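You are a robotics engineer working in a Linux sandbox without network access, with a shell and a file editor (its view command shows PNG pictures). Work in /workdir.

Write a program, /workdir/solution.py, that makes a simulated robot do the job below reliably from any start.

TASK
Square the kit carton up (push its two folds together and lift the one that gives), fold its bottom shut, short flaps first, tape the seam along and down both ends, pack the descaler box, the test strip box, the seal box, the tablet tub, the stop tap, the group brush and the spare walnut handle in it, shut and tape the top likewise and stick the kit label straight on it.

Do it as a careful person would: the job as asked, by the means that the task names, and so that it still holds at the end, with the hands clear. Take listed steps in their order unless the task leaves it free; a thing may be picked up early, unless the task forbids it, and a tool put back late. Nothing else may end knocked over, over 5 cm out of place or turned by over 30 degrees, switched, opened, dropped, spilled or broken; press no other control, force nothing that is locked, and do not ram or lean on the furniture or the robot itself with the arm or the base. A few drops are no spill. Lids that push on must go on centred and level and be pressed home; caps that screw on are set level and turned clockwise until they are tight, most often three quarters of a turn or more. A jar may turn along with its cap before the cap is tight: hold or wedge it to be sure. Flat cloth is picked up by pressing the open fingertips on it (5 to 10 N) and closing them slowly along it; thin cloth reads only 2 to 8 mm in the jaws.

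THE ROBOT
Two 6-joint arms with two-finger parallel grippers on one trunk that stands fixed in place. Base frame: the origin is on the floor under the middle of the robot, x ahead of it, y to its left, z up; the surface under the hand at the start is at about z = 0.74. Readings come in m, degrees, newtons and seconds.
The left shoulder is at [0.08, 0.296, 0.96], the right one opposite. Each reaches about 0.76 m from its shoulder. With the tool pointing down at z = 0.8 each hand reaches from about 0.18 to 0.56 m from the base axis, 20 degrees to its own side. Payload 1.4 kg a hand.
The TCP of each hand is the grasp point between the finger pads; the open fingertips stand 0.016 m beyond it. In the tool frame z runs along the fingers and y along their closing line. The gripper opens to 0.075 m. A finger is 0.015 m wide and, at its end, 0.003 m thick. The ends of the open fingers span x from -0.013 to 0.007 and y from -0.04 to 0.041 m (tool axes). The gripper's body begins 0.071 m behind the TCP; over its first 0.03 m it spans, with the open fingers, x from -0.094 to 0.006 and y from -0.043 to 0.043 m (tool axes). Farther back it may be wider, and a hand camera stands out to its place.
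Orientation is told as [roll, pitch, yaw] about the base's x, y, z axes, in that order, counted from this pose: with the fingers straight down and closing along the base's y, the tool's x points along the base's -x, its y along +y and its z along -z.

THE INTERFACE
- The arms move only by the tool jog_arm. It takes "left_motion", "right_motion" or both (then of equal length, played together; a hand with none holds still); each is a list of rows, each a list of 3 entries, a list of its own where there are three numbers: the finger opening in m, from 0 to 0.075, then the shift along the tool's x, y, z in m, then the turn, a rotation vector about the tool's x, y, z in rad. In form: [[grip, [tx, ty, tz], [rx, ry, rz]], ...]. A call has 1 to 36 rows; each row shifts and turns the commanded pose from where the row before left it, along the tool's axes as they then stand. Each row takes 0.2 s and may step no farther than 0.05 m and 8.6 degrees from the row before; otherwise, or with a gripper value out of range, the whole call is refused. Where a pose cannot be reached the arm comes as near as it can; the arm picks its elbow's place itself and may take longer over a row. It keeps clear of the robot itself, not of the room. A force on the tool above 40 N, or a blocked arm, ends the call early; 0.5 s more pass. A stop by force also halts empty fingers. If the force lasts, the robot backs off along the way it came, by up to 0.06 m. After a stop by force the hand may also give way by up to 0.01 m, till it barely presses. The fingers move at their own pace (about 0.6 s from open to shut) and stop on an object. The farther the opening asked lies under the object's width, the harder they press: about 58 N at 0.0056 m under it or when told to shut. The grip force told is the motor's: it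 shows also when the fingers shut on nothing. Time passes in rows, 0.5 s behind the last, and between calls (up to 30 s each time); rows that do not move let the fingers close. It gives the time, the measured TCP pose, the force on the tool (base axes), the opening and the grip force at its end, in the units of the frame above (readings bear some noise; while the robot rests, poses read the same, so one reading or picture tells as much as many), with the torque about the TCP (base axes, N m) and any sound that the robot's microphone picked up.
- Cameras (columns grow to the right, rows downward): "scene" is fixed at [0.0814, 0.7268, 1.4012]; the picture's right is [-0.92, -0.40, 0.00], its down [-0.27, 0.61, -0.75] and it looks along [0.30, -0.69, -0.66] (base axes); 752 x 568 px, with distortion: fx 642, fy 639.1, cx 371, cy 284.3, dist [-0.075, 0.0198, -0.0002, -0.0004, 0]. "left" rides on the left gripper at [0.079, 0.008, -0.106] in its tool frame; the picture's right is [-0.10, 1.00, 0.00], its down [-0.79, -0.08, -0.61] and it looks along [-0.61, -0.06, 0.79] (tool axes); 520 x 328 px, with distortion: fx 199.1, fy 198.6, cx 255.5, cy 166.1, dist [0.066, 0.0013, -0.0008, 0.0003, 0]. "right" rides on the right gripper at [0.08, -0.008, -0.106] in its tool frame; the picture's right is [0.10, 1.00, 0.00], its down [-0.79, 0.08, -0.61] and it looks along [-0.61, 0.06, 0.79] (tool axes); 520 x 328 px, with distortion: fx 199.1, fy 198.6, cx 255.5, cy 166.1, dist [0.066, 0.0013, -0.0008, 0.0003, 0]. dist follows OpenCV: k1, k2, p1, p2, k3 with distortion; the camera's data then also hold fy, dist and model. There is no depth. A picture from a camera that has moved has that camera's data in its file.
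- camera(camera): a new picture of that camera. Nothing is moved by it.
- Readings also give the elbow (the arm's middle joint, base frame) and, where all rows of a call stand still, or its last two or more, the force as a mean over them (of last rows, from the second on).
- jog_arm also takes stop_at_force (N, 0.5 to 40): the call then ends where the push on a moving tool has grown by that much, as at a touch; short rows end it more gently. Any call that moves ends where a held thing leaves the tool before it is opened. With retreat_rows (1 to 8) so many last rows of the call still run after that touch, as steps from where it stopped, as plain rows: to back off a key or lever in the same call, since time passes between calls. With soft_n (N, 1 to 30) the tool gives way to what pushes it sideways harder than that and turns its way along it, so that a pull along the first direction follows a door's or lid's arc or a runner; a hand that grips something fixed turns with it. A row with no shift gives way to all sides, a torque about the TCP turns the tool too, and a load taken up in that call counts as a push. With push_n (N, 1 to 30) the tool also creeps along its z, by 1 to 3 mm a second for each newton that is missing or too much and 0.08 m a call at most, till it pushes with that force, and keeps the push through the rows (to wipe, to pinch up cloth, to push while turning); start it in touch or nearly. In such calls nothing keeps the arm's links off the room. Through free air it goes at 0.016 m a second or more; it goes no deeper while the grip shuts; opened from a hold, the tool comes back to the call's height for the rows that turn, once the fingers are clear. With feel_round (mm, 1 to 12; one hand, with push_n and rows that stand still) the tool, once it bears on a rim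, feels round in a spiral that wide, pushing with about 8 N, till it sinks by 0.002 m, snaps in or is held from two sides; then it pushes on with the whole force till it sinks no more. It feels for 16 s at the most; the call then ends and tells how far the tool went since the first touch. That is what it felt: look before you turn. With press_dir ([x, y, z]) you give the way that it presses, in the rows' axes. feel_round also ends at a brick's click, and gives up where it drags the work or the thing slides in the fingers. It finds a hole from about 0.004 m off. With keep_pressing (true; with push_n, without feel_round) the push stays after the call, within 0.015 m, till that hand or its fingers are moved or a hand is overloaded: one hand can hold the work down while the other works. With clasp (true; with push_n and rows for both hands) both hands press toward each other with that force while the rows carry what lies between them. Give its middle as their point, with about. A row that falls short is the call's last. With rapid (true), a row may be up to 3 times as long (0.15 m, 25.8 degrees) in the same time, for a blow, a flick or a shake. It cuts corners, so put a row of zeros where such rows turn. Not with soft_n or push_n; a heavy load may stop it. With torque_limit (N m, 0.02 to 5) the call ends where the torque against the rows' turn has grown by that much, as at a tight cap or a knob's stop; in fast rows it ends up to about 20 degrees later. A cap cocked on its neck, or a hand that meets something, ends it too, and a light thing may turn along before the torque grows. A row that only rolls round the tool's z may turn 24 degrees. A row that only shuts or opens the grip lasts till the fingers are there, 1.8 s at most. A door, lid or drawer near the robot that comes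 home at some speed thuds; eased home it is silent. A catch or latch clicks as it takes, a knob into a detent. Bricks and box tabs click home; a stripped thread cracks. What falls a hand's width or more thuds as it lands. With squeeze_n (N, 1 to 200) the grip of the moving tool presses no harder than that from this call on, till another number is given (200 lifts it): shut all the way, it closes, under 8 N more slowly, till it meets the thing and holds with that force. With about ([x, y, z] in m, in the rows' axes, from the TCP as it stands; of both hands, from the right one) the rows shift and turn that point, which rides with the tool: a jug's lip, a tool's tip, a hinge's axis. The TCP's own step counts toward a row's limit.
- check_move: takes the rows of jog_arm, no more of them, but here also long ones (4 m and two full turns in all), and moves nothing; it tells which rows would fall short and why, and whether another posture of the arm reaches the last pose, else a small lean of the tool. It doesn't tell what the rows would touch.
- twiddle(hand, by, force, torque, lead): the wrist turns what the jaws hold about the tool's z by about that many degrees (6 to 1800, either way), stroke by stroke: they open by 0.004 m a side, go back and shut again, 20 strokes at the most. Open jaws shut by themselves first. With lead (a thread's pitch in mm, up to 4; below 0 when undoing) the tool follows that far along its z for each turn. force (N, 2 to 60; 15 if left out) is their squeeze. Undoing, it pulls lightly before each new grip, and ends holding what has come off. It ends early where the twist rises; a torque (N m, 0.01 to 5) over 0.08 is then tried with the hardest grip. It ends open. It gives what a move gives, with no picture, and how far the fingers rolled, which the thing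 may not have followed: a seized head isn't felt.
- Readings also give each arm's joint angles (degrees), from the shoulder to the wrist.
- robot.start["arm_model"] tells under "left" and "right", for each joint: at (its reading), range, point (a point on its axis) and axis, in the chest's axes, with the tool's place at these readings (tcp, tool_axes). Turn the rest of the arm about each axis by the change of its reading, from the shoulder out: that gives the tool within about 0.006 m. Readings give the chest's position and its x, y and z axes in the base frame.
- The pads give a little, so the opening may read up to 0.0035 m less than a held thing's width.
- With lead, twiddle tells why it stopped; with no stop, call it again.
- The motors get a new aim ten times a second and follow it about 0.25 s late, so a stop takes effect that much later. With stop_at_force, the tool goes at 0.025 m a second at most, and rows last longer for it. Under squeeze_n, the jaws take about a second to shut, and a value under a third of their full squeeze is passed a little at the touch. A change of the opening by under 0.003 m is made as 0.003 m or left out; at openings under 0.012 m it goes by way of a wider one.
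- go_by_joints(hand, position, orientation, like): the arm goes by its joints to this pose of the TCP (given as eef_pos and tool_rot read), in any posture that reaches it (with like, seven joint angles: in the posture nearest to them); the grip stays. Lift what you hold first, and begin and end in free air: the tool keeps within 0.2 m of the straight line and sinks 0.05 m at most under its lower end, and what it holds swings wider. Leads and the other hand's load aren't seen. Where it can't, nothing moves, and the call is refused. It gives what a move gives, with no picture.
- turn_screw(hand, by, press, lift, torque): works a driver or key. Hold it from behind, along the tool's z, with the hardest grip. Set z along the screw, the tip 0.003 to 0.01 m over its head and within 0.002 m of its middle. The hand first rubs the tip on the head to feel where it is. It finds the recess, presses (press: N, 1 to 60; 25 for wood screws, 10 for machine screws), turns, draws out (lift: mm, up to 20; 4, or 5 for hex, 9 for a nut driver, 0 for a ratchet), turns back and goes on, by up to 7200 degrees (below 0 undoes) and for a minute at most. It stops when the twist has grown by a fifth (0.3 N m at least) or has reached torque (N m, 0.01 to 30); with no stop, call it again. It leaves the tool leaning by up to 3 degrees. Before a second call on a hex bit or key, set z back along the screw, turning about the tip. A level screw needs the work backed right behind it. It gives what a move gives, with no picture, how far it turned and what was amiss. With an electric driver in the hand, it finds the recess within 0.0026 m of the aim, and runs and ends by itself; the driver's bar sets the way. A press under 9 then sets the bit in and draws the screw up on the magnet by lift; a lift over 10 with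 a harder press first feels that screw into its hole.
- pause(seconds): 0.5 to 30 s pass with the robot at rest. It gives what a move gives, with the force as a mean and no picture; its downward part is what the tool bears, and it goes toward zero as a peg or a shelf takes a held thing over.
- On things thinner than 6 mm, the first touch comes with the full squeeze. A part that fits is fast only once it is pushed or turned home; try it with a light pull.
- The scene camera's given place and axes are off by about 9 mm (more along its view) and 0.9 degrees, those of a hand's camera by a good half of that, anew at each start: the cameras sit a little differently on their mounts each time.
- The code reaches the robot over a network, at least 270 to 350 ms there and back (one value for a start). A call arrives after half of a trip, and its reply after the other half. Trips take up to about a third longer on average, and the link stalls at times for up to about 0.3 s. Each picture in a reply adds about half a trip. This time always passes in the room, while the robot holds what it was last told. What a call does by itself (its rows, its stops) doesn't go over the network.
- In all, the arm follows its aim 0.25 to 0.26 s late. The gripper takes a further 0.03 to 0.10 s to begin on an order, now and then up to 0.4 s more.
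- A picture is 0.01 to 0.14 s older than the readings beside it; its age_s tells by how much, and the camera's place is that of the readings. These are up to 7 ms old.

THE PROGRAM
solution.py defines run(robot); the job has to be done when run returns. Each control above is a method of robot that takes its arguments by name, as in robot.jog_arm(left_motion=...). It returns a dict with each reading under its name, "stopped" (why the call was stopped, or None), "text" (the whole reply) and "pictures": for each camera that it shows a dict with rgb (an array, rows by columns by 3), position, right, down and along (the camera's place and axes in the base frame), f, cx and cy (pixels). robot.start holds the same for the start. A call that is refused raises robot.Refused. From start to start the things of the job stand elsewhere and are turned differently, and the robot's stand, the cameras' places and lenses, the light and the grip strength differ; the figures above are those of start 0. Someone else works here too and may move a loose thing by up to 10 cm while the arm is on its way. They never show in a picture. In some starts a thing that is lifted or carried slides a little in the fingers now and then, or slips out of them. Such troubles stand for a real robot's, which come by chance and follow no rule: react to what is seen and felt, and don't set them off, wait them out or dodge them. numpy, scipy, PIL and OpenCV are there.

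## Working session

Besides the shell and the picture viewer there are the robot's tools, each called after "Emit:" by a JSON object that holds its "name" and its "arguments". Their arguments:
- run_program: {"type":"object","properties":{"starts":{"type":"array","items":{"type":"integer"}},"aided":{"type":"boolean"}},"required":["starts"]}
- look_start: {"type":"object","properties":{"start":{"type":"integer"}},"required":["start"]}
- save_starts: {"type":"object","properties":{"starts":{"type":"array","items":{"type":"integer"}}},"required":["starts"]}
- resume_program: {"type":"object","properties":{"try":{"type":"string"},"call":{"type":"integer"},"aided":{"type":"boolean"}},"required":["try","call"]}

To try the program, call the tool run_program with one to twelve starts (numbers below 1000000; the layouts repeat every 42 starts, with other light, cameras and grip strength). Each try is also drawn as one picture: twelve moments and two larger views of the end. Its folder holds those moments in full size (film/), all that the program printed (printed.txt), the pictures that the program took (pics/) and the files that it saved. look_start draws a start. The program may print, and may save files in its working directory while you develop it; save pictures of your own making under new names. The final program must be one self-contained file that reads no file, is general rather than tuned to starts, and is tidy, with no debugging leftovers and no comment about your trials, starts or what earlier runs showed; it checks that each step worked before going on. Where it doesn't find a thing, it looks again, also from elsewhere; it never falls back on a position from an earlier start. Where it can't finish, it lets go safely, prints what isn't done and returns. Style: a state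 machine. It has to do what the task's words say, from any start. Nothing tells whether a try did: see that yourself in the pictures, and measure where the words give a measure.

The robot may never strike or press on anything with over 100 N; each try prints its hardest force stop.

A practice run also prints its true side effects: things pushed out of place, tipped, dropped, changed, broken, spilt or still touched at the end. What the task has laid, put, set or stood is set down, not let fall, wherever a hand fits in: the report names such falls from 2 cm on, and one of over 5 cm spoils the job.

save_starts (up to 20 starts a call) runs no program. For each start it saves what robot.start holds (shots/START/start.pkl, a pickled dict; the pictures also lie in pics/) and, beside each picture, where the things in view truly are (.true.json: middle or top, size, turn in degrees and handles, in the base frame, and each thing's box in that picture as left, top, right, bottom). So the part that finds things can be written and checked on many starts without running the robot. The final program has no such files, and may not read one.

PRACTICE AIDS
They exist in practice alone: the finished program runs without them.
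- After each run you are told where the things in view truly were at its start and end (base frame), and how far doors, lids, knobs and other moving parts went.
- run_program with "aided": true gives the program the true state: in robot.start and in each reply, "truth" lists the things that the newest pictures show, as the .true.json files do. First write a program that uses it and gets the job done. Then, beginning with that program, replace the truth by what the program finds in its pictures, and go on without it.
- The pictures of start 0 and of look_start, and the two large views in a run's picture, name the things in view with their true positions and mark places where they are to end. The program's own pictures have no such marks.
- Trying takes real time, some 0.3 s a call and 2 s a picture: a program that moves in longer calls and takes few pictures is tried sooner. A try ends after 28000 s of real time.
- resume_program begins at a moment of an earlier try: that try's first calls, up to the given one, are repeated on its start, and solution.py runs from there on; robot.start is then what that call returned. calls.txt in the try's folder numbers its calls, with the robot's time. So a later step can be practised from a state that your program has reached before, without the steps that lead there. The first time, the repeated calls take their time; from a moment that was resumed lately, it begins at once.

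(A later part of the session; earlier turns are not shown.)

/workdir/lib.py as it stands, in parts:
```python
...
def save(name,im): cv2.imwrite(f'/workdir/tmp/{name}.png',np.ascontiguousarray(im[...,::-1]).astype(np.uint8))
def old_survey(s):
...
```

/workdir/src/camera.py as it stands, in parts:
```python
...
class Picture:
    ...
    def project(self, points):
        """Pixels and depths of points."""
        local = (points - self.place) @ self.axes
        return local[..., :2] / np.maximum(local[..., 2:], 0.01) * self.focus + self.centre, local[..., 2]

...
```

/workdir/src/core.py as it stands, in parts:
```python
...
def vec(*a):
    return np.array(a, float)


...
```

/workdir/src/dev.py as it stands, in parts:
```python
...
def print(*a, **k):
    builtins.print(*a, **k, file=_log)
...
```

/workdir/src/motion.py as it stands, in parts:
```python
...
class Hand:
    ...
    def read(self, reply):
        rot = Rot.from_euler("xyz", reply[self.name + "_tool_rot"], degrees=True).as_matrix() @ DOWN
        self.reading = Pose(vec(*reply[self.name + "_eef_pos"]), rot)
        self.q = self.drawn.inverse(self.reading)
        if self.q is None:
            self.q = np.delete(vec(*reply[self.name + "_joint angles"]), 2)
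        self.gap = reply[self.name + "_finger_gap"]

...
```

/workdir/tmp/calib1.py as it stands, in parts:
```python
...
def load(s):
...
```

```bash
cd /workdir && cat src/fold.py
```

```text
# ---------------------------------------------------------------- squaring, turning and folding the carton

def flap_axes(inward, edge, lean_in, lean_along):
    """The tool across a flap, fingers down; they lean to point inward and along its edge."""
    return turn(np.cross(inward, Z), lean_in) @ turn(np.cross(edge, Z), lean_along) @ tool_axes(-Z, -edge)


def on_flap(carton, inward, fold, radius, outside=0.0):
    """The point on an upper flap's middle line at this radius from its hinge, and the way it moves in folding."""
    short = abs(inward @ carton.along) > 0.7
    hinge = carton.middle + (SHORT_HINGE if short else LONG_HINGE) * Z - ((LENGTH if short else WIDTH) + BOARD) / 2 * inward
    way = cos(fold) * inward - sin(fold) * Z
    return hinge + radius * (cos(fold) * Z + sin(fold) * inward) - outside * way, way


def press_pose(hand, point):
    """Shut fingers that stand on a point. The farther and higher it is, the more they lean."""
    reach = point - hand.arm.base
    out = heading(bearing(reach))
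    return tip_at(point, tool_axes(-Z + np.interp(norm(reach[:2]) + 0.6 * reach[2], (0.36, 0.52), (0.2, 0.6)) * out, -out))


def fork_pose(carton, skew, depth, aside=0.0):
    """The open right hand with the fold that lifts on its lower finger, `depth` from the tip."""
    u, pitch = carton.along, 68
    slope = lambda degrees: cos(degrees) * u + sin(degrees) * Z
    touch = (carton.at + LENGTH / 2 * u + BOARD * Z - aside * carton.across + WIDTH * slope(skew)
             + BOARD * slope(skew - 90) - depth * slope(max(skew, pitch)))
    fingers = np.interp(skew, (60, 125), (0, 0.4)) * carton.across - slope(pitch)
    return tip_at(touch + OPEN / 2 * slope(pitch + 90), tool_axes(fingers, -carton.across)), touch


def pin_pose(carton, outside, height):
    """The left hand's shut fingers at the near edge, where the lower flap stands out from under the upper one."""
    u, w = carton.along, carton.across
    return tip_at(carton.at - 0.03 * u - (LONG_HINGE + FLAP + outside) * w + height * Z, tool_axes(-Z + 0.47 * w + 0.27 * u, -u))


def stop_pose(carton, away=0.0, height=0.001):
    """The left hand's shut fingers against the fold that stays down."""
    u = carton.along
    return tip_at(carton.at - (LENGTH / 2 + away) * u + height * Z, tool_axes(-cos(33) * Z + sin(33) * u, -carton.across))


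def clasp_pose(hand, point, u, pitch, away=0.0):
    """Shut fingers on a short wall; the point is the middle between both hands."""
    s = hand.arm.side
    lean = turn(-u, pitch) @ np.cross(Z, u)
    return tip_at(point - s * (LENGTH / 2 + BOARD / 2 + away) * u, tool_axes(cos(74) * lean + sin(74) * s * u, s * u))


def short_pinch(hand, carton, raised=0.0):
    """The fingers on both sides of the upright short flap on this hand's side."""
    edge = heading(carton.yaw + carton.skew)
    inward = hand.arm.side * np.cross(edge, Z)
    point = carton.middle + (SHORT_HINGE + FLAP - 0.02 + raised) * Z - hand.arm.side * (LENGTH + BOARD) / 2 * carton.along
    return Pose(point, flap_axes(inward, edge, 0, 20))


def short_push(hand, carton, fold, force=0.0):
    """The end of the outer finger's pad on a short flap."""
    inward = hand.arm.side * carton.along
    touch, way = on_flap(carton, inward, fold, 0.06, BOARD / 2)
    touch = touch + 0.002 * inward - np.interp(fold, (0, 45), (0, 0.028)) * carton.across
    R = flap_axes(inward, carton.across, np.interp(fold, (0, 60, 90, 120, 150), (15, 22, 22, 15, 5)), 12)
    gap = np.interp(fold, (70, 105), (0.045, 0.016))
    return tip_at(touch + gap / 2 * np.sign(R[:, 1] @ inward) * R[:, 1], R).opened(gap).pushing(force * way, touch)


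def long_pinch(carton, side, fold, depth=0.03, lead=0.0):
    """The left hand's fingers on both sides of the near (side 1) or far (side -1) long flap."""
    inward = side * carton.across
    return tip_at(on_flap(carton, inward, fold, FLAP - depth)[0], flap_axes(inward, carton.along, -fold - lead, 25))


def long_push(hand, carton, fold, force=0.0):
    """Shut fingers on a long flap: the left ones on the far flap, the right ones on the near flap."""
    s, u = hand.arm.side, carton.along
    inward = -s * carton.across
    touch, way = on_flap(carton, inward, fold, np.interp(fold, (30, 90), (0.068, 0.06)), BOARD / 2)
    fingers = -Z + 0.5 * inward + 0.6 * u if s > 0 else -Z + 0.7 * inward - 0.4 * u
    return tip_at(touch - s * np.interp(fold, (35, 55, 85), (0, 0.025, 0.05)) * u, tool_axes(fingers, -X)).pushing(force * way)


def steps(first, last, size):
    """Even steps from the first value (left out) to the last."""
    return np.linspace(first, last, int(np.ceil(abs(last - first) / size)) + 1)[1:]


class Folder(Carrier):
    """The robot as it works on the carton."""

    def each(self, pose_of):
        return {hand: pose_of(hand) for hand in self.hands.values()}

    def swing_both(self, poses):
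        for hand, pose in poses.items():
            self.swing(hand, pose)

    def slide(self, goal):
        """Presses on the flat or shut carton with both hands and slides it to a new place."""
        start = self.carton
        if start.skew > 45:
            height, ys = start.block()[2][2], (-0.065, -0.04, 0.04, 0.065) if start.standing else (-0.03, 0.03)
            spots = [(vec(-x, y, height), vec(x, -y, height)) for x in (0.095, 0.07) for y in ys]
        else:
            spots = [(vec(a, y, 0.009), vec(a + 0.24, y, 0.01)) for a in (-0.09, -0.03, 0.02) for y in (0.0, -0.08, 0.04)]

        def paths(spot, shares):
            cartons = [start.towards(goal, share) for share in shares]
            return {hand: [press_pose(hand, carton.at + turn(Z, carton.yaw) @ point) for carton in cartons]
                    for hand, point in zip(self.hands.values(), spot)}
        spot, _ = self.easiest(spots, lambda spot: paths(spot, (0, 0.5, 1)), without=["carton"])
        count = int(max(norm(goal.at - start.at) / 0.012, abs(goal.yaw - start.yaw) / 4)) + 2
        way = paths(spot, np.linspace(0, 1, count))
        self.swing_both(self.each(lambda hand: (way[hand][0] + 0.035 * Z).opened(0.0)))
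        self.settle(self.left, self.right, within=0.003)
        self.both(self.each(lambda hand: way[hand][0].pushing(-3.5 * Z)), 6)
        self.track(self.each(lambda hand: [pose.pushing(-3.5 * Z) for pose in way[hand] + way[hand][-1:] * 5]), chunk=5, most=2.5)
        self.both(self.each(lambda hand: way[hand][-1] + 0.04 * Z), 4)
        self.carton = goal

    def pin_down(self, outside, height):
        """Lowers the left fingertips at the flat carton's near edge and then presses; returns their height."""
        pose = pin_pose(self.carton, outside, height)
        self.move(self.left, pose, step=0.003)
        self.both({self.left: pose.pushing(0.5 * self.carton.across - 7 * Z)}, 4)
        return self.left.pose.tip[2] - TABLE

    def pin(self):
        """Feels for the strip of the lower sheet that stands out and presses on it; returns the table's felt height."""
        carton, left = self.carton, self.left
        table = self.pin_down(0.016, 0.001)
        for inside in (0.009, 0.014, 0.02):
            self.move(left, left.aim.slack(), pin_pose(carton, 0.016, table + 0.02))
            hover = table + 0.007
            for outside in np.linspace(0.014, -inside, 4):
                self.move(left, pin_pose(carton, outside, hover), step=0.004)
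                hover += 0.7 * (TABLE + table + 0.007 - left.pose.tip[2])
            if 0.002 < self.pin_down(-inside, table + 0.0025) - table < 0.007:
                return table
        return None

    def break_open(self):
        """Holds the lower sheet down by its edge and pushes the right fold toward the left one, so that it rises.
        Returns whether the hold lasted."""
        carton, left, right = self.carton, self.left, self.right

        def push(skew, share=1.0):
            pose, touch = fork_pose(carton, skew, np.interp(skew, (10, 60), (0.007, 0.018)), 0.04)
            along, up = np.interp(skew, (2, 25, 60), (3.5, 4, 3.8)), np.interp(skew, (2, 25, 60), (1, 0.6, -0.3))
            return pose.pushing(share * (up * Z - along * (carton.along + 0.45 * carton.across)), touch)
        ready = push(2).slack() + 0.015 * carton.along
        self.swing_both({left: pin_pose(carton, 0.016, 0.04).opened(0.0), right: (ready + 0.05 * Z).opened(OPEN)})
        self.settle(left, right, within=0.002)
        self.both({left: pin_pose(carton, 0.016, 0.012), right: ready.pushing(-0.5 * Z)}, 5)
        table = self.pin()
        holding = lambda: table is not None and left.pose.tip[2] > TABLE + table + 0.0015
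        if holding():
            self.move(right, push(2), step=0.008)
            self.play({right: [push(skew) for skew in steps(2, 35, 3)]})
        held = holding()
        if held:
            self.play({right: [push(skew) for skew in steps(35, 60, 3)]})
            self.play({right: [push(skew, np.interp(skew, (15, 60), (0.1, 0.8))) for skew in steps(60, 10, 5)]})
        elif table is not None:
            self.play({right: [push(skew, 0) for skew in steps(35, 5, 5)]})
        self.move(right, right.aim.slack() + 0.03 * carton.along + 0.01 * Z, right.aim.slack() + 0.03 * carton.along + 0.06 * Z)
        self.move(left, left.pose + 0.003 * Z, pin_pose(carton, 0.005, 0.06), step=0.015)
        return held

    def push_square(self):
        """Pushes the two folds together, and the short walls on past upright, so that they stay square."""
        carton, left, right = self.carton, self.left, self.right
        u, first = carton.along, carton.skew
        along = lambda skew: np.interp(skew, (15, 45, 60, 90, 110, 135), (8, 6.5, 5.5, 3.5, 2, 1))
        down = lambda skew: np.interp(skew, (15, 45, 60, 90, 100, 120, 135), (0, 1.5, 2, 4, 6, 5, 4))
        stop = lambda force: stop_pose(carton).pushing(force * u - 2 * Z)

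        def push(skew, along, down):
            pose, touch = fork_pose(carton, skew, np.interp(skew, (2, 10, 60, 90, 135), (0.008, 0.016, 0.022, 0.024, 0.034)))
            return pose.pushing(-along * u - down * Z, touch)

        def squeeze(skews, share=1.0):
            self.play({left: [stop(share * along(skew)) for skew in skews],
                       right: [push(skew, share * along(skew), share * down(skew)) for skew in skews]})
        ready = push(first, 0, 0) + 0.025 * u
        self.swing_both({left: stop_pose(carton, 0.025, 0.05).opened(0.0), right: (ready + 0.05 * Z).opened(OPEN)})
        self.both({left: stop_pose(carton, 0.025), right: ready}, 5)
        for force in (2, along(first)):
            self.both({left: stop(force), right: push(first, force, 0)}, 6)
        midway = max(52.0, first + 5)
        squeeze(steps(first, midway, 2.5))
        if norm(left.pose.tip - right.pose.tip) > norm(left.aim.tip - right.aim.tip) + 0.024:
            squeeze(steps(midway, first, 5), 0.2)
            self.both({left: stop_pose(carton, 0.025, 0.05), right: ready + 0.02 * Z})
            return
        squeeze(steps(midway, max(100.0, midway + 3), 2.5))
        self.move(left, stop_pose(carton, 0.04, 0.04), stop_pose(carton, 0.1, 0.14))
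        self.play({right: [push(skew, along(skew), down(skew)) for skew in steps(100, 136, 3)]})
        self.pause(2)
        self.play({right: [push(skew, 0, np.interp(skew, (95, 130), (-3, 2))) for skew in steps(136, 85, 5)]})
        self.move(right, right.aim.slack() + 0.05 * (u + Z))

    def roll_plan(self, carton, x):
        """For rolling the carton away from the robot by a quarter turn: the way of the point between the hands,
        as (point, long axis, pitch), and the carton after it."""
        below = carton.middle[2] - TABLE
        ahead = WIDTH / 2 + BOARD if carton.standing else LONG_HINGE + (BOARD / 2 if carton.shut else FLAP)
        first = carton.middle - 0.035 * carton.across
        way = []
        for angle, lift in [(0, 0), (0, 0.005)] + [(a, 0.012) for a in range(5, 91, 5)] + [(90, 0.006), (90, 0), (90, -0.005)]:
            point = on_table(first + angle / 90 * (vec(x, 0, 0) - first), below * cos(angle) + (ahead + 0.035) * sin(angle) + lift)
            way.append((point, heading(carton.yaw + angle / 90 * (-90 - carton.yaw)), 37 + angle))
        if carton.standing:
            return way, Carton(on_table((x, 0)), -90.0, 90.0, shut=True)
        return way, Carton(on_table((x, 0)), -90.0, carton.skew, standing=True, shut=carton.shut)

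    def roll(self):
        """Clasps the carton by its short walls, off their middle, and lets it turn between the fingertips."""
        places = [x for x in np.arange(0.32, 0.45, 0.01) if x > self.edges[0][0] + 0.11]
        poses = lambda x: self.each(lambda hand: [clasp_pose(hand, *at) for at in self.roll_plan(self.carton, x)[0][10::5]])
        x, _ = self.easiest(places, poses, without=["carton"])
        way, after = self.roll_plan(self.carton, x)
        (first, u, pitch), (last, v, last_pitch) = way[0], way[-2]
        pressing = lambda hand, point, u, pitch: clasp_pose(hand, point, u, pitch).pushing(4 * hand.arm.side * u + 0.5 * Z)
        self.swing_both(self.each(lambda hand: clasp_pose(hand, first + 0.07 * Z, u, pitch + 15, 0.05).opened(0.0)))
        self.both(self.each(lambda hand: clasp_pose(hand, first, u, pitch, 0.025)))
        self.settle(self.left, self.right, within=0.003)
        self.both(self.each(lambda hand: pressing(hand, *way[0])), 8)
        self.play(self.each(lambda hand: [pressing(hand, *at) for at in way[1:]]))
        self.carton = after
        self.both(self.each(lambda hand: clasp_pose(hand, last, v, last_pitch, 0.04)), 6)
        self.both(self.each(lambda hand: clasp_pose(hand, last + 0.02 * Z, v, last_pitch - 45, 0.08)))

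    def steer(self, goal):
        """Takes the open carton by both short flaps, squares it and slides it to a new place."""
        start = self.carton
        self.swing_both(self.each(lambda hand: short_pinch(hand, start, 0.06).opened(0.045)))
        self.settle(self.left, self.right, within=0.003)
        self.both(self.each(lambda hand: short_pinch(hand, start)), 4)
        self.play(self.each(lambda hand: [hand.aim.opened(0.0)]), squeeze_n=30)
        gripped = all(hand.gap > 0.001 for hand in self.hands.values())
        if gripped:
            count = int(max(norm(goal.at - start.at) / 0.012, abs(goal.yaw - start.yaw) / 4)) + 3
            shares = [*np.linspace(0, 1, count), 1, 1, 1, 1]
            self.track(self.each(lambda hand: [short_pinch(hand, start.towards(goal, share)) for share in shares]), chunk=4, most=5.0)
            self.carton = goal
        self.play(self.each(lambda hand: [hand.aim.opened(0.045)]))
        self.both(self.each(lambda hand: short_pinch(hand, self.carton, 0.06)))
        if not gripped:
            raise Trouble("the short flaps were not gripped")

    def fold_short(self, farthest=155):
        """Folds both short flaps at once, and well past level, as they spring back."""
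        carton = self.carton
        force = lambda fold: np.interp(fold, (0, 15, 90, 150), (1, 5.5, 5.5, 8.5))
        ready = lambda hand: short_push(hand, carton, 0) - 0.012 * hand.arm.side * carton.along
        self.swing_both(self.each(lambda hand: (ready(hand) + 0.055 * Z).opened(0.045)))
        self.settle(self.left, self.right, within=0.003)
        self.both(self.each(ready), 4)
        self.play(self.each(lambda hand: [short_push(hand, carton, fold, force(fold)) for fold in (0, *steps(0, farthest, 5))]))
        self.pause(1)
        self.play(self.each(lambda hand: [short_push(hand, carton, fold) for fold in steps(farthest, 70, 8)]))
        self.both(self.each(lambda hand: hand.aim + 0.07 * Z - 0.04 * hand.arm.side * carton.along))

    def bend_long(self, side, farthest, goal=None):
        """Pinches a long flap and bends it over; with a goal, then slides the carton there by it."""
        carton, left = self.carton, self.left
        first = carton.folds[1 - side]
        self.make_way(left)
        self.swing(left, long_pinch(carton, side, first, -0.03).opened(0.04))
        self.settle(left, within=0.003)
        self.move(left, long_pinch(carton, side, first), step=0.015)
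        self.set_grip(left, 0.0, squeeze_n=200)
        if left.gap < 0.001:
            self.set_grip(left, 0.04)
            self.move(left, long_pinch(carton, side, first, -0.03))
            raise Trouble("a long flap was not gripped")
        self.play({left: [long_pinch(carton, side, fold, lead=min(fold, 5)).pushing(-5 * Z) for fold in (first, *steps(first, farthest, 5))]})
        rest = 0.55 * farthest
        self.play({left: [long_pinch(carton, side, fold).pushing(-2 * Z) for fold in steps(farthest, rest, 5)]})
        if goal is not None:
            count = int(max(norm(goal.at - carton.at) / 0.012, abs(goal.yaw - carton.yaw) / 4)) + 3
            self.track({left: [long_pinch(carton.towards(goal, share), side, rest) for share in (*np.linspace(0, 1, count), 1, 1)]})
            carton = carton.towards(goal, 1)
        self.set_grip(left, 0.035)
        self.move(left, long_pinch(carton, side, rest, -0.035))
        folds = list(carton.folds)
        folds[1 - side] = rest
        self.carton = replace(carton, folds=tuple(folds))

    def press_long(self):
        """Pushes both long flaps down together."""
        carton = self.carton
        first = min(carton.folds[0], carton.folds[2]) - 5
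        outward = lambda hand: hand.arm.side * carton.across
        self.swing_both(self.each(lambda hand: (long_push(hand, carton, first) + 0.05 * Z + 0.03 * outward(hand)).opened(0.0)))
        self.settle(self.left, self.right, within=0.003)
        self.both(self.each(lambda hand: long_push(hand, carton, first) + 0.015 * outward(hand)))
        force = lambda fold: np.interp(fold, (25, 50, 90), (0, 4, 6))
        self.play(self.each(lambda hand: [long_push(hand, carton, fold, force(fold)) for fold in steps(first, 92, 4)]))
        self.pause(1)
        self.play(self.each(lambda hand: [long_push(hand, carton, fold) for fold in (80, 70, 60, 50)]))
        self.both(self.each(lambda hand: hand.aim + 0.05 * Z + 0.06 * outward(hand)))
        self.carton = replace(carton, folds=(50.0, carton.folds[1], 50.0, carton.folds[3]))
```

```bash
cd /workdir && cat src/tape.py src/pack.py src/dev.py src/devtail.py exp/g3.py
```

```text
# ---------------------------------------------------------------- taping

ROLLER, ROLLER_RADIUS = vec(0.235, -0.033, 0.029), 0.0115
SEAM_END = LENGTH / 2 + BOARD / 2
TAIL = 0.055


def gun_grasp(gun):
    return replace(grasp_of(gun, 0, 6), gap=0.06)


def seam_axes(carton):
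    """The way that the tape is drawn, the side that the right hand is on, and up."""
    return np.array([-carton.along, -carton.across, Z])


def gun_pose(carton, grasp, place, pitch, force=np.zeros(3)):
    """The right hand with the gun's roller at a place in the seam's axes, the handle raised by `pitch`."""
    way, side, _ = axes = seam_axes(carton)
    nose = -cos(pitch) * way - sin(pitch) * Z
    G, roller = np.column_stack([nose, np.cross(side, nose), side]), carton.top + place @ axes
    return Pose(roller + G @ (grasp.pose.p - ROLLER), G @ grasp.pose.R).pushing(force @ axes, roller)


def seam_hold(carton, height=0.0, down=0.0, along=0.0):
    """The left hand's open fingers, one on each long flap."""
    pose = tip_at(carton.top + 0.005 * carton.along + height * Z, flap_axes(carton.across, carton.along, 0, 28))
    return pose.pushing(along * carton.along - down * Z)


def side_hold(carton, height=0.0, down=0.0, along=0.0):
    """The left hand's fingers on the far long flap, beside the gun's way."""
    u, w = carton.along, carton.across
    pose = tip_at(carton.top - 0.02 * u + 0.06 * w + height * Z, tool_axes(-Z - 0.58 * w + 0.25 * u, -w))
    return pose.pushing(along * u - down * Z)


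class Stroke:
    """Leads the gun's roller over the carton. The wrist is soft, so each step makes up for what the last fell short."""

    def __init__(self, rig):
        self.rig, self.carton, self.grasp = rig, rig.carton, rig.right.holds[1]
        self.lead = np.zeros(3)

    def place(self):
        pose = self.rig.right.pose
        roller = pose.p + pose.R @ self.grasp.pose.R.T @ (ROLLER - self.grasp.pose.p)
        return seam_axes(self.carton) @ (roller - self.carton.top)

    def to(self, along, up, pitch, push=0.0, down=0.0, pressing=None):
        """One step, with a force along the seam and one downward. On the axis `pressing` the carton sets the place."""
        wanted = vec(along, 0, up)
        pose = gun_pose(self.carton, self.grasp, wanted + self.lead, pitch, vec(push, 0, -down))
        self.rig.move(self.rig.right, pose, step=0.012, turn_step=5, carrying=True)
        miss = wanted - self.place()
        if pressing is not None:
            miss[pressing] = -0.8 * self.lead[pressing]
        self.lead = np.clip(self.lead + 0.6 * miss, -0.04, 0.04)
        return self.place()


class Taper(Folder):
    """The robot with the tape gun."""

    def taping_spot(self, spots):
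        """The spot that the carton can be slid to by a flap and where a stroke is easiest."""
        wall, grasp = SEAM_END + ROLLER_RADIUS, gun_grasp(self.gun)
        places = ((-wall - 0.04, -0.04, 106), (-wall, 0.012, 104), (wall - 0.02, 0.012, 34), (wall, -TAIL, 32), (wall + 0.02, -TAIL, 62))

        def paths(carton):
            return {self.left: [seam_hold(carton, 0.08), seam_hold(carton), *[side_hold(carton)] * 3, long_pinch(carton, 1, 29, -0.02)],
                    self.right: [gun_pose(carton, grasp, vec(along, 0, up), pitch) for along, up, pitch in places] + [parked(self.right)]}
        held, self.right.held = self.right.held, balls_of(self.gun, grasp)
        spot, _ = self.easiest(spots, paths, lambda carton: carton.at[0] / 6 + abs(carton.yaw + 35) / 2000, without=["carton"])
        self.right.held = held
        return spot

    def tape_up_the_end(self, stroke):
        """Rolls the tape up the right end and over its edge. The force is eased there, or the roller would leap."""
        carton, left, wall = self.carton, self.left, -SEAM_END - ROLLER_RADIUS
        self.swing(left, seam_hold(carton, 0.085).opened(0.06))
        self.swing(self.right, gun_pose(carton, stroke.grasp, vec(wall - 0.04, 0, -0.04), 106), carrying=True)
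        self.settle(left, within=0.003)
        self.move(left, seam_hold(carton, 0.045), seam_hold(carton, 0.02, 6), seam_hold(carton, 0, 14), step=0.008)
        for short in (0.025, 0.025, 0.005):
            stroke.to(wall - short, -TAIL, 106)
        stroke.to(wall, -TAIL, 106, 3, pressing=0)
        self.move(left, seam_hold(carton, 0, 16, 4))
        wall = stroke.to(wall, -TAIL, 106, 7, pressing=0)[0]
        for up in steps(-TAIL, 0.012, 0.0065):
            if stroke.to(wall, up, 106, np.interp(up, (-0.024, -0.008), (7, 2)), pressing=0)[0] > wall + 0.005:
                break
        self.move(left, seam_hold(carton, 0, 16))
        for _ in range(5):
            if abs(stroke.to(wall + 0.02, 0.008, 102, 1, 1, 2)[0] - wall - 0.02) < 0.003:
                break
        for along, down in ((0.02, 4), (0.02, 8), (0.028, 9), (0.04, 10)):
            stroke.to(wall + along, 0.008, 106 - 300 * along, 1.5, down, 2)
        return wall + along

    def tape_along(self, stroke, first):
        """Moves the holding hand aside and rolls the tape along the seam; returns the roller's height."""
        carton, left = self.carton, self.left
        self.move(left, left.pose + 0.01 * Z, left.pose + 0.04 * Z - 0.02 * carton.along, step=0.02)
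        self.move(left, side_hold(carton, 0.03).opened(0.03), side_hold(carton), side_hold(carton, 0, 14), step=0.015)
        top = stroke.place()[2]
        for along in (*steps(first, 0.095, 0.018), 0.101, 0.107):
            height = stroke.to(along, top, np.interp(along, (first, 0.09), (92, 34)), 2, 7, 2)[2]
            top = max(height, top - 0.002)
        return top

    def tape_down_the_end(self, stroke, top):
        """Rolls the tape over the left edge and down that end, and tips the gun so that its blade cuts."""
        carton, left, r = self.carton, self.left, ROLLER_RADIUS
        self.move(left, side_hold(carton, 0, 16, -3))
        for along in steps(0.103, SEAM_END + 0.03, 0.004):
            if stroke.to(along, top, 32, 1.5, 1, 2)[2] < top - 0.006:
                break
        wall = stroke.place()[0] + 0.002
        for push in (0, 0, -3, -7):
            wall = stroke.to(wall, top - r - 0.008, 32, push, 1, 0)[0]
        for up in steps(top - r - 0.008, top - r - TAIL + 0.008, 0.008):
            stroke.to(wall, up, 32, -7, 2, 0)
        self.heard = ""
        for pitch in (41, 49, 56, 63, 70):
            stroke.to(wall + max(0.0, 0.0314 * cos(112.5 - pitch) - r), up, pitch, -6, pressing=0)
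            if "snap" in self.heard:
                break
        self.move(left, side_hold(carton, 0, 16))
        stroke.to(wall + 0.04, up, pitch)
        self.move(left, left.pose + 0.01 * Z, left.pose + 0.05 * Z + 0.03 * carton.across, step=0.02)
        self.move(self.right, gun_pose(carton, stroke.grasp, vec(wall + 0.03, 0, 0.06), 60), carrying=True)

    def draw_tape(self):
        """Holds the long flaps down and draws one strip up the right end, along the seam and down the left end."""
        stroke = Stroke(self)
        self.tape_down_the_end(stroke, self.tape_along(stroke, self.tape_up_the_end(stroke)))
        self.carton = replace(self.carton, folds=(90.0,) * 4)


# ---------------------------------------------------------------- packing

FLOOR = 2 * BOARD
UPRIGHT = (-4, 1, -9)

# In the order of packing: the shift along the item's own x, the place across the carton and the height of what it
# rests on. All stay near the middle of the carton's length, since the short flaps dip in at its ends as they are folded.
SLOTS = {"descaler box": (0.0, -0.055, 0.0),
         "test strip box": (0.0, 0.058, 0.0),
         "spare walnut handle": (0.004, 0.02, 0.0),
         "group brush": (-0.013, -0.012, 0.0),
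         "seal box": (0.0, 0.052, 0.024),
         "tablet tub": (0.0, -0.05, 0.034),
         "stop tap": (0.0, 0.046, 0.05)}


def slot_of(carton, thing, grasp, flip):
    """An item's place and turn in the carton."""
    shift, aside, base = SLOTS[thing.name]
    yaw = carton.yaw + flip - bearing(grasp.pose.R[:, 0])
    return carton.at + shift * heading(yaw) + aside * carton.across + (FLOOR + base) * Z, yaw


def way_in(carton, thing, grasp, flip, tilt, shoulder):
    """Poses from above the flaps down to an item's slot. The hand is long, so it lies along the carton, and near
    a wall it tilts toward the middle. High up it leans away from the shoulder, to spare the wrist."""
    _, aside, base = SLOTS[thing.name]
    (at, yaw), outward = slot_of(carton, thing, grasp, flip), np.sign(aside) * carton.across
    level, edge, depth = grasp.at(at, yaw), at - thing.width / 2 * outward, carton.block()[2][2] - FLOOR - base

    def turned(axis, degrees):
        return Pose(edge + turn(axis, degrees) @ (level.p - edge), turn(axis, degrees) @ level.R)
    pose, half = (turned(np.cross(outward, Z), share * tilt) for share in (1, 0.4))
    above = turned(np.cross(at - shoulder, Z), 9) + (depth + 0.024) * Z - 0.6 * aside * carton.across
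    return [above, half + (depth - 0.06) * Z - 0.4 * aside * carton.across, pose + 0.04 * Z, pose]


class Packer(Taper):
    """The robot as it puts the items into the open carton."""

    def easiest_way_in(self, thing, grasp):
        """The way to an item's slot, the slot, and the margin."""
        way = lambda choice: way_in(self.carton, thing, grasp, *choice, self.left.arm.base)
        choice, ease = self.easiest(list(product((0, 180), range(0, 28, 3))), lambda choice: {self.left: way(choice)},
                                    lambda choice: choice[1] / 2500, without=["opening"], gap=thing.width + 0.004, touch=0.007)
        return way(choice), slot_of(self.carton, thing, grasp, choice[0]), ease

    def go_in(self, way, **options):
        left, pose = self.left, way[-1]
        self.settle(left, within=0.003, **options)
        self.move(left, *way[1:-1], step=0.02, **options)
        self.settle(left, **options)
        self.move(left, pose + 0.012 * Z, step=0.012, **options)
        self.move(left, pose, step=0.004)

    def come_out(self, way):
        self.let_go(self.left, self.left.gap + 0.009)
        self.move(self.left, way[-2], step=0.015)
        self.move(self.left, way[1], way[0])

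    def lies_off(self, thing, at, yaw):
        """How far along the carton the left camera shows an item from its slot; None if it does not show it."""
        self.pause(0.5)
        parts_of = lambda values: [part + (at[2] - TABLE) * Z for part in thing.placed(values)]
        values, agreement, _ = fit_outline(parts_of, (*at[:2], yaw), (0.005, 0.005, 4.0), [self.picture(self.left)], thing.materials, -0.6)
        self.fit = values, agreement
        return (on_table(values) - at) @ self.carton.along if agreement > 0.0 else None

    def put_in(self, thing):
        """Sets an item down in its slot, or else makes it readier for that."""
        left = self.left
        grasps = [grasp for grasp in self.grasps(left, thing, thing.at, thing.yaw, leans=UPRIGHT) if not grasp.twist]
        grasps = grasps[thing.misses % max(len(grasps), 1):]
        grasp = next((grasp for grasp in grasps if self.easiest_way_in(thing, grasp)[2] > 0.004), None)
        if grasp is None:
            return self.move_one([thing], [grown(self.carton.block(), 0.06)], UPRIGHT[:1])
        way, slot, _ = self.easiest_way_in(thing, grasp)
        if not self.take_up(left, thing, grasp):
            return
        self.swing(left, way[0], carrying=True)
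        self.go_in(way, carrying=True)
        self.come_out(way)
        self.lies_off(thing, *slot)




import builtins, sys, pickle, os, traceback, time
_log = open("log.txt", "w", buffering=1)
def print(*a, **k):
    builtins.print(*a, **k, file=_log)
np.set_printoptions(suppress=True,linewidth=200,precision=4)
def start_no(): return int(os.path.basename(os.getcwd()).split('start')[-1].split('_')[0])
TRUTH={};FRESH=set();NCALL=[0]
def show(rig,tag="",*hands):
    s=f"{NCALL[0]} {rig.reply['time_s']:.0f}s {tag}"
    for h in hands:
        P=h.pose;s+=f" | {h.name[0]} {P.p.round(3)} off{((P.p-h.aim.p)*1000).round(0).astype(int)} {angle_between(P.R,h.aim.R):.0f}d g{h.gap*1000:.0f}"
    print(s,rig.heard.strip(),parts());rig.heard=""
def theta():
    w=[TRUTH[n]['now'] if 'back' not in n else 180-TRUTH[n]['now'] for n in FRESH if n.endswith(' wall')]
    return w[0] if w else None
def parts():
    T=TRUTH;s=""
    if 'kit carton' in FRESH: t=T['kit carton'];s+=f"C{t['centre']} y{t['yaw']:.0f} t{t['tilt']:.0f} "
    if theta() is not None: s+=f"th={theta():.0f} "
    for n in sorted(FRESH):
        if 'flap' in n and abs(T[n]['now'])>=2: s+="".join(w[0] for w in n.split()[2:4])+f"={T[n]['now']:.0f} "
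    return s
_rec=open("rec.pkl","wb");_take=Rig.take
def _dtake(self,reply):
    NCALL[0]+=1
    if 'truth' in reply: FRESH.clear();FRESH.update(t['name'] for t in reply['truth']);TRUTH.update({t['name']:t for t in reply['truth']})
    if 'out of reach' in reply['text']: print('!!',[l[:150] for l in reply['text'].split('\n') if 'out of reach' in l])
    r=_take(self,reply)
    pickle.dump(dict(n=NCALL[0],state={h.name:(h.pose.p,h.pose.R,h.aim.p,h.aim.R,h.torque) for h in self.hands.values()},**{k:v for k,v in reply.items() if k not in('pictures','text')}),_rec);_rec.flush()
    return r
Rig.take=_dtake
_play=Rig.play
def _dplay(self,paths,**o):
    for h,P in paths.items():
        k=[h.arm.reach(p) for p in P];i=int(np.argmin(k))
        if k[i]<-4: print('!! reach',NCALL[0],h.name,i,len(P),round(k[i],1),P[i].p.round(3),None if k[i]==-50 else h.arm.inverse(P[i]).round())
    return _play(self,paths,**o)
Rig.play=_dplay
def dump_pictures(pics,name):
    pickle.dump([dict(p.__dict__) for p in pics],open(name,'wb'))
import types as _t
_M=sys.modules['sol']=_t.ModuleType('sol')
for _n,_c in list(globals().items()):
    if isinstance(_c,type) and _c.__module__==__name__: _c.__module__='sol';setattr(_M,_n,_c)
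TN={'tape gun':'blue tape gun','label':'kit label'}
def thing_err(t):
    g=TRUTH.get(TN.get(t.name,t.name))
    if not g or t.at is None: return '?'
    e=(t.at-vec(*(g.get('handles') or [g['centre']])[0]))[:2]*1000
    return f"{e[0]:.0f},{e[1]:.0f},{wrap(t.yaw-g['yaw'],180)*(len(t.yaws)>1):.0f}"+(f" TILT{g['tilt']}" if g['tilt']>8 else '')
def carton_err(c):
    W=np.array([p[0] for p in c.panels()[::3]]);E=[]
    for n in ('kit carton','kit carton left wall','kit carton right wall','kit carton back wall'):
        if n in FRESH: d=W-TRUTH[n]['centre'];E.append(d[norm(d).argmin()]*1000)
    return f"{c.values.round(3)} f{c.folds[0]:.0f} err {np.mean(E,0).round().astype(int)} max {norm(E).max():.0f}" if E else f'{c.values} ?'
def _wrap(cls,name,after):
    f=getattr(cls,name)
    def g(self,*a,**k):
        r=f(self,*a,**k);after(self,r,*a,**k);return r
    g.__name__=name;setattr(cls,name,g)
_fitted=Carton.fitted;LASTFIT=[]
def _dfit(self,pictures,**free):
    r=_fitted(self,pictures,**free);LASTFIT[:]=[pictures,r[1]];return r
Carton.fitted=_dfit
_see=Watcher.see_carton
def _dsee(self,*e,**free):
    ex=e or (self.carton,)
    try: return _see(self,*e,**free)
    finally:
        print(f"{NCALL[0]} SEE q{LASTFIT[1]:.2f} n{len(LASTFIT[0])}",carton_err(self.carton),parts())
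        pickle.dump(dict(pics=[dict(p.__dict__) for p in LASTFIT[0]],expected=[c.__dict__ for c in ex],got=self.carton.__dict__,free=free,truth={n:TRUTH[n] for n in FRESH}),open(f'see_{NCALL[0]}.pkl','wb'))
Watcher.see_carton=_dsee
def _spot(self,r,t,pics,*a):
    if len(pics)<=2 or not r:
        print(f"{NCALL[0]} spot {t.name[-10:]} {r} q{t.agreement:.2f} {thing_err(t)}")
        if len(pics)<=2: pickle.dump(dict(pics=[dict(p.__dict__) for p in pics],name=t.name,truth={n:TRUTH[n] for n in FRESH}),open(f'spot_{NCALL[0]}.pkl','wb'))
_wrap(Watcher,'spot',_spot)
_wrap(Carrier,'take_up',lambda s,r,h,t,g:print(f"{NCALL[0]} took {r} {h.name[0]} z{g.pose.R[:,2].round(1)} tw{g.twist:.0f} gap{h.gap*1000:.0f}"))
_sd=Carrier.set_down
def _dsd(self,h,*a):
    t=h.holds[0];_sd(self,h,*a);print(f"{NCALL[0]} set {t.at[:2].round(2)} {thing_err(t)}",self.heard.strip());self.heard=''
Carrier.set_down=_dsd
for _n in 'slide break_open push_square roll steer fold_short bend_long press_long'.split():
    _wrap(Folder,_n,lambda s,r,*a,_n=_n,**k:show(s,_n))
def snapshot(job,state):
    d={k:v for k,v in job.__dict__.items() if k not in('robot','reply')}
    pickle.dump((d,state,NCALL[0],dict(TRUTH)),open(f'state_{NCALL[0]}_{state}.pkl','wb'))
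def drive(robot,stop=None,resume=None,first=None,limit=40):
    job=Job(robot);state=job.survey
    if resume:
        if isinstance(resume,dict): resume=resume[start_no()]
        import glob
        d,name,NCALL[0],T=pickle.load(open(glob.glob('/workdir/runs/%s_start%d/state_%d_*.pkl'%(resume[0],start_no(),resume[1]))[-1],'rb'));TRUTH.update(T)
        for new,old in zip([job.gun,job.label,job.leaflet]+job.items,[d['gun'],d['label'],d['leaflet']]+d['items']):
            old.__dict__.update({k:v for k,v in new.__dict__.items() if k not in('at','yaw')})
        job.__dict__.update(d);state=getattr(job,first or name)
    for _ in range(limit):
        if not state: break
        print(f"== {NCALL[0]} {job.reply['time_s']:.0f}s {state.__name__}");snapshot(job,state.__name__)
        if state.__name__==stop: break
        was=state.__name__;state=state()
        if was=='survey': print('edges',job.edges,'bench',job.bench.values[:3],carton_err(job.carton),[thing_err(t) for t in job.standing_about()])
    return job
_wrap(Folder,'pin_down',lambda s,r,o,h:print(f'{NCALL[0]} pin {o:.3f} h{r*1000:.1f} off',((s.left.pose.p-s.left.aim.p)*1000).round().astype(int)))


def true_roller(rig):
    g=TRUTH.get('blue tape gun')
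    if 'blue tape gun' not in FRESH or not g.get('handles'): return None
    G=rig.right.pose.R@rig.right.holds[1].pose.R.T;hp=vec(*g['handles'][0]);a=unit(G@vec(0.0937,0.0177,0));b=unit(vec(*g['centre'])-hp)
    return hp+Rot.from_rotvec(np.cross(a,b)).as_matrix()@G@(ROLLER-0.029*Z)
I=lambda v:' '.join(f'{x*1000:.0f}' for x in v)
def _stroke(s,r,along,up,pitch,push=0,down=0,pressing=None):
    t=true_roller(s.rig);t='' if t is None else 'true '+I(seam_axes(s.carton)@(t-s.carton.top))
    w=TRUTH.get('kit carton') if 'kit carton' in FRESH else None
    c=I(seam_axes(s.carton)@(vec(*w['centre'])-s.carton.panels()[0][0])) if w and norm(vec(*w['centre'])-s.carton.panels()[0][0])<.08 else I(seam_axes(s.carton)@(vec(*w['centre'])-s.carton.panels()[6][0])) if w else ''
    print(NCALL[0],f"[{I((along,up))}] a{pitch:.0f} H{push:.0f} V{down:.0f} at {I(r)} {t} g{s.rig.right.gap*1000:.0f} C {c}",s.rig.reply.get('heard') or '')
_wrap(Stroke,'to',_stroke)
def look_ends(job):
    if "DRY" in globals(): return
    c=job.carton
    for h in job.hands.values():
        if h.holds: continue
        P=[view_of(c.top-h.arm.side*0.1*c.along-0.02*Z,d,c.yaw+(0 if h.name=='left' else 180)+a,e,dip=26) for d in(.2,.16) for a in(0,-20,20,-40,40) for e in(40,50,30,60)]
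        p,_=job.easiest(range(len(P)),lambda k:{h:[P[k]]},lambda k:k/2000,gap=OPEN);job.swing(h,P[p].opened(OPEN));job.pause(.5)
        cv2.imwrite(f'end_{NCALL[0]}_{h.name}.png',job.picture(h).rgb[::-1,::-1,::-1]);job.park(h)

def _confirm(t,r,p):
    print(f"{NCALL[0]} conf {t.name[-10:]} {r} q{t.agreement:.2f} {thing_err(t)}")
    if not r: pickle.dump(dict(pics=[dict(p.__dict__)],name=t.name,at=(t.at,t.yaw),truth={n:TRUTH[n] for n in FRESH}),open(f'conf_{NCALL[0]}.pkl','wb'))
_wrap(Thing,'confirm',_confirm)
def _inside(s,r,t,at,yaw):
    g=TRUTH.get(t.name);c=s.carton;A=np.array([c.along,c.across,Z])
    print(NCALL[0],'inside',t.name[-10:],f'q{s.fit[1]:.2f} seen',I(A[:2]@(on_table(s.fit[0])-at)),'true',(I(A@(vec(*g['centre'])-at)),round(wrap(g['yaw']-yaw)),g['tilt']) if t.name in FRESH else '?',s.heard.strip());s.heard=''
    pickle.dump(dict(pics=[dict(LASTPIC[0].__dict__)],name=t.name,at=(at,yaw),carton=c.__dict__,truth={n:TRUTH[n] for n in FRESH}),open(f'in_{NCALL[0]}.pkl','wb'))
_wrap(Packer,'lies_off',_inside)
LASTPIC=[None]
_wrap(Watcher,'picture',lambda s,r,*a:LASTPIC.__setitem__(0,r))
_lg=Carrier.let_go
def _dlg(s,h,gap):
    if h.holds and s.carton.shut: show(s,'let go',h)
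    _lg(s,h,gap)
Carrier.let_go=_dlg

_run=run
def run(robot):
    import traceback
    try: _run(robot)
    except Exception: print(traceback.format_exc()[-900:])
def run(robot):
    job=drive(robot,resume=None if 'DRY' in globals() else {14:('078',779)},limit=50)
    look_ends(job)
```

```bash
cd /workdir && python3 - <<'E'
import json,glob
f=sorted(glob.glob('shots/14/**/*scene*.true.json',recursive=True))
print(f)
d=json.load(open(f[0]))
for t in (d if isinstance(d,list) else d.get('things',d)):
    if any(k in t['name'] for k in ('label','feeder','leaflet','card')): print(t)
E
ls runs | tail -4; ls runs/079_start14 | head -40; ls tmp | tail -40; cat lib.py | head -60
```

```text
['shots/14/pics/000_scene.true.json']
{'name': 'kit label', 'centre': [0.645, -0.25, 0.815], 'size': [0.076, 0.114, 0.0], 'yaw': -90.0, 'tilt': 0, 'foot_top_z': [0.814, 0.816], 'box': [466, 278, 552, 348]}
076_start14
077_start14
078_start14
079_start14
calls.txt
end_930_left.png
end_934_right.png
film
film.png
log.txt
pics
printed.txt
rec.pkl
see_798.pkl
see_819.pkl
see_835.pkl
see_928.pkl
solution.py
state_779_fold_long_flaps.pkl
state_835_take_gun.pkl
state_845_tape_seam.pkl
state_915_lay_gun.pkl
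fr.py
g.py
g2.py
gunreach.py
h.py
lay.png
m1.png
m14.pkl
m2.png
m3.pkl
m3.png
m8.pkl
o.png
ortho.py
out.png
ov.py
pinr.py
r1.py
r2.py
r3.py
r4.py
s.py
search.py
search2.py
t1.py
t14.pkl
t2.py
t3.pkl
t3.py
t4.py
t8.pkl
x14_0.pkl
x14_3.pkl
x14_9.pkl
x3_0.pkl
x3_3.pkl
x3_9.pkl
x8_0.pkl
x8_3.pkl
x8_9.pkl
import pickle,sys,time,json,glob,os
for _f in open('/workdir/src/ORDER').read().split(): exec(open(f'/workdir/src/{_f}').read())
np.set_printoptions(suppress=True,linewidth=200,precision=3)
def load_pics(f):
    out=[]
    for d in pickle.load(open(f,'rb')):
        p=Picture.__new__(Picture);p.__dict__.update(d);out.append(p)
    return out
def recs(run):
    f=open(run+'/rec.pkl','rb');o=[]
    while 1:
        try:o.append(pickle.load(f))
        except EOFError:return o
def truths(run,upto=10**9):
    T={}
    for r in recs(run):
        if r['n']<=upto: T.update({t['name']:t for t in r.get('truth',[])})
    return T
def save(name,im): cv2.imwrite(f'/workdir/tmp/{name}.png',np.ascontiguousarray(im[...,::-1]).astype(np.uint8))
def old_survey(s):
    run=f'/workdir/runs/069_start{s}';Rr=[r for r in recs(run)];P=[]
    for d in pickle.load(open(run+'/survey.pkl','rb')):
        shot=dict(rgb=d['rgb'],f=d['focus'][0],fy=d['focus'][1],cx=d['centre'][0],cy=d['centre'][1],dist=d['dist'],position=d['place'],right=d['axes'][:,0],down=d['axes'][:,1],along=d['axes'][:,2])
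        H={h:Hand(h,Rr[1]) for h in HANDS};h=None
        if d['name']!='scene':
            h=H[d['name']];R=d['axes']@d['mount'][1].T;h.reading=Pose(d['place']-R@d['mount'][0],R);h.q=d['q']
        p=Picture(shot,h)
        for o in H.values():
            if o is not h:
                if o.name=='left' or h is None or True: m,r=o.balls(o.arm.solve(Pose(vec(0.27,0.42*o.arm.side,0.99),DOWN)));p.hide(m[0],r)
        P.append(p)
    for n in('scene','left','right'):
        t=table_tone([p for p in P if p.name==n])
        for p in P:
            if p.name==n: classify(p,t)
    return P,truths(run,101)
COL=np.array([(120,200,160),(0,100,0),(0,60,255),(255,255,0),(255,120,0),(170,130,80),(150,150,0),(255,170,120),(255,0,0),(110,40,20),(0,0,0),(255,255,255),(160,160,160),(90,0,90)],np.uint8)
class _R: pass
def fake(s,cls=None):
    """a job that knows layout s from truth"""
    sys.path.insert(0,'/workdir');from lay import things
    r=_R();r.start=pickle.load(open(f'/workdir/shots/{s}/start.pkl','rb'));J=(cls or Folder)(r);T=things(s)
    c=T['kit carton'];J.carton=Carton(on_table(c['centre']),c['yaw'])
    for t,n in [(J.gun,'blue tape gun'),(J.label,'kit label'),(J.leaflet,'leaflet')]+[(t,t.name) for t in J.items]:
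        if n in T: t.at=on_table(T[n].get('handles',[T[n]['centre']])[0]);t.yaw=T[n]['yaw']
    nx={1:.23,2:.23,6:.28,8:.135,14:.23,16:.145}.get(s,.2);J.edges=(vec(nx,-.72),vec(nx+.68,.54))
    return J
def fake2(s):
    J=fake(s,Job);c=J.carton
    if J.gun.at is None: J.gun.at=on_table((J.label.at[0]-0.3,min(c.at[1]-0.43,-0.42)));J.gun.yaw=0
    nx=J.edges[0][0] if s in(1,2,6,8,14,16) else min(J.label.at[0]-0.41,0.28);J.edges=(vec(nx,-.75),vec(nx+.68,.54))
    if J.leaflet.at is None: J.leaflet.at=on_table((nx+.6,.06));J.leaflet.yaw=-90
    return J
def draw(J,zones=()):
    im=np.full((270,420,3),255,np.uint8);px=lambda P:np.int32(np.c_[180-P[:,1]*300,280-P[:,0]*300])
    hull=lambda b:cv2.convexHull(px(rim(b)))
    cv2.rectangle(im,*px(np.array(J.edges)).tolist(),(200,240,220),-1)
    cv2.fillPoly(im,[hull(J.carton.block())],(210,170,120))
    for z in zones: cv2.polylines(im,[hull(z)],True,(150,150,150))
    for t,col in zip(J.items+[J.label,J.gun,J.leaflet],[(0,130,0),(255,120,0),(220,220,0),(0,80,255),(255,0,0),(0,0,0),(130,50,30),(180,180,180),(60,120,200),(220,220,220)]):
```

```bash
cd /workdir && cat > tmp/lab.py <<'E'
exec(open('lib.py').read())
P,T=old_survey(14)
c=vec(*T['kit label']['centre'])
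out=[]
for p in P:
    px,d=p.project(c[None])
    if d[0]>0.05 and 30<px[0,0]<p.rgb.shape[1]-30 and 30<px[0,1]<p.rgb.shape[0]*0.7:
        s=0.11*p.focus[0]/d[0]
        M=np.array([[150/s,0,150-px[0,0]*150/s],[0,150/s,150-px[0,1]*150/s]])
        out.append((d[0]/p.focus[0],cv2.warpAffine(p.rgb,M,(300,300),flags=cv2.INTER_CUBIC),p.name,p.place))
out.sort(key=lambda o:o[0])
for o in out[:8]: print(o[0],o[2],o[3])
ims=[o[1] for o in out[:8]]
while len(ims)<8: ims.append(ims[0]*0)
save('e',np.vstack([np.hstack(ims[:4]),np.hstack(ims[4:])]))
E
python3 tmp/lab.py
```

```text
0.0013889266461095727 right [ 0.344 -0.213  0.984]
0.0014380584060043522 right [ 0.377 -0.271  1.001]
0.001575833252932544 scene [ 0.214 -0.479  1.545]
0.0016218574096930384 right [ 0.425 -0.265  1.061]
0.001786987915769937 right [ 0.364 -0.052  1.03 ]
0.001959761388536665 right [ 0.325 -0.41   1.084]
0.00207496170460637 left [0.427 0.255 1.062]
0.0022413880393286094 right [ 0.238 -0.223  1.043]
```

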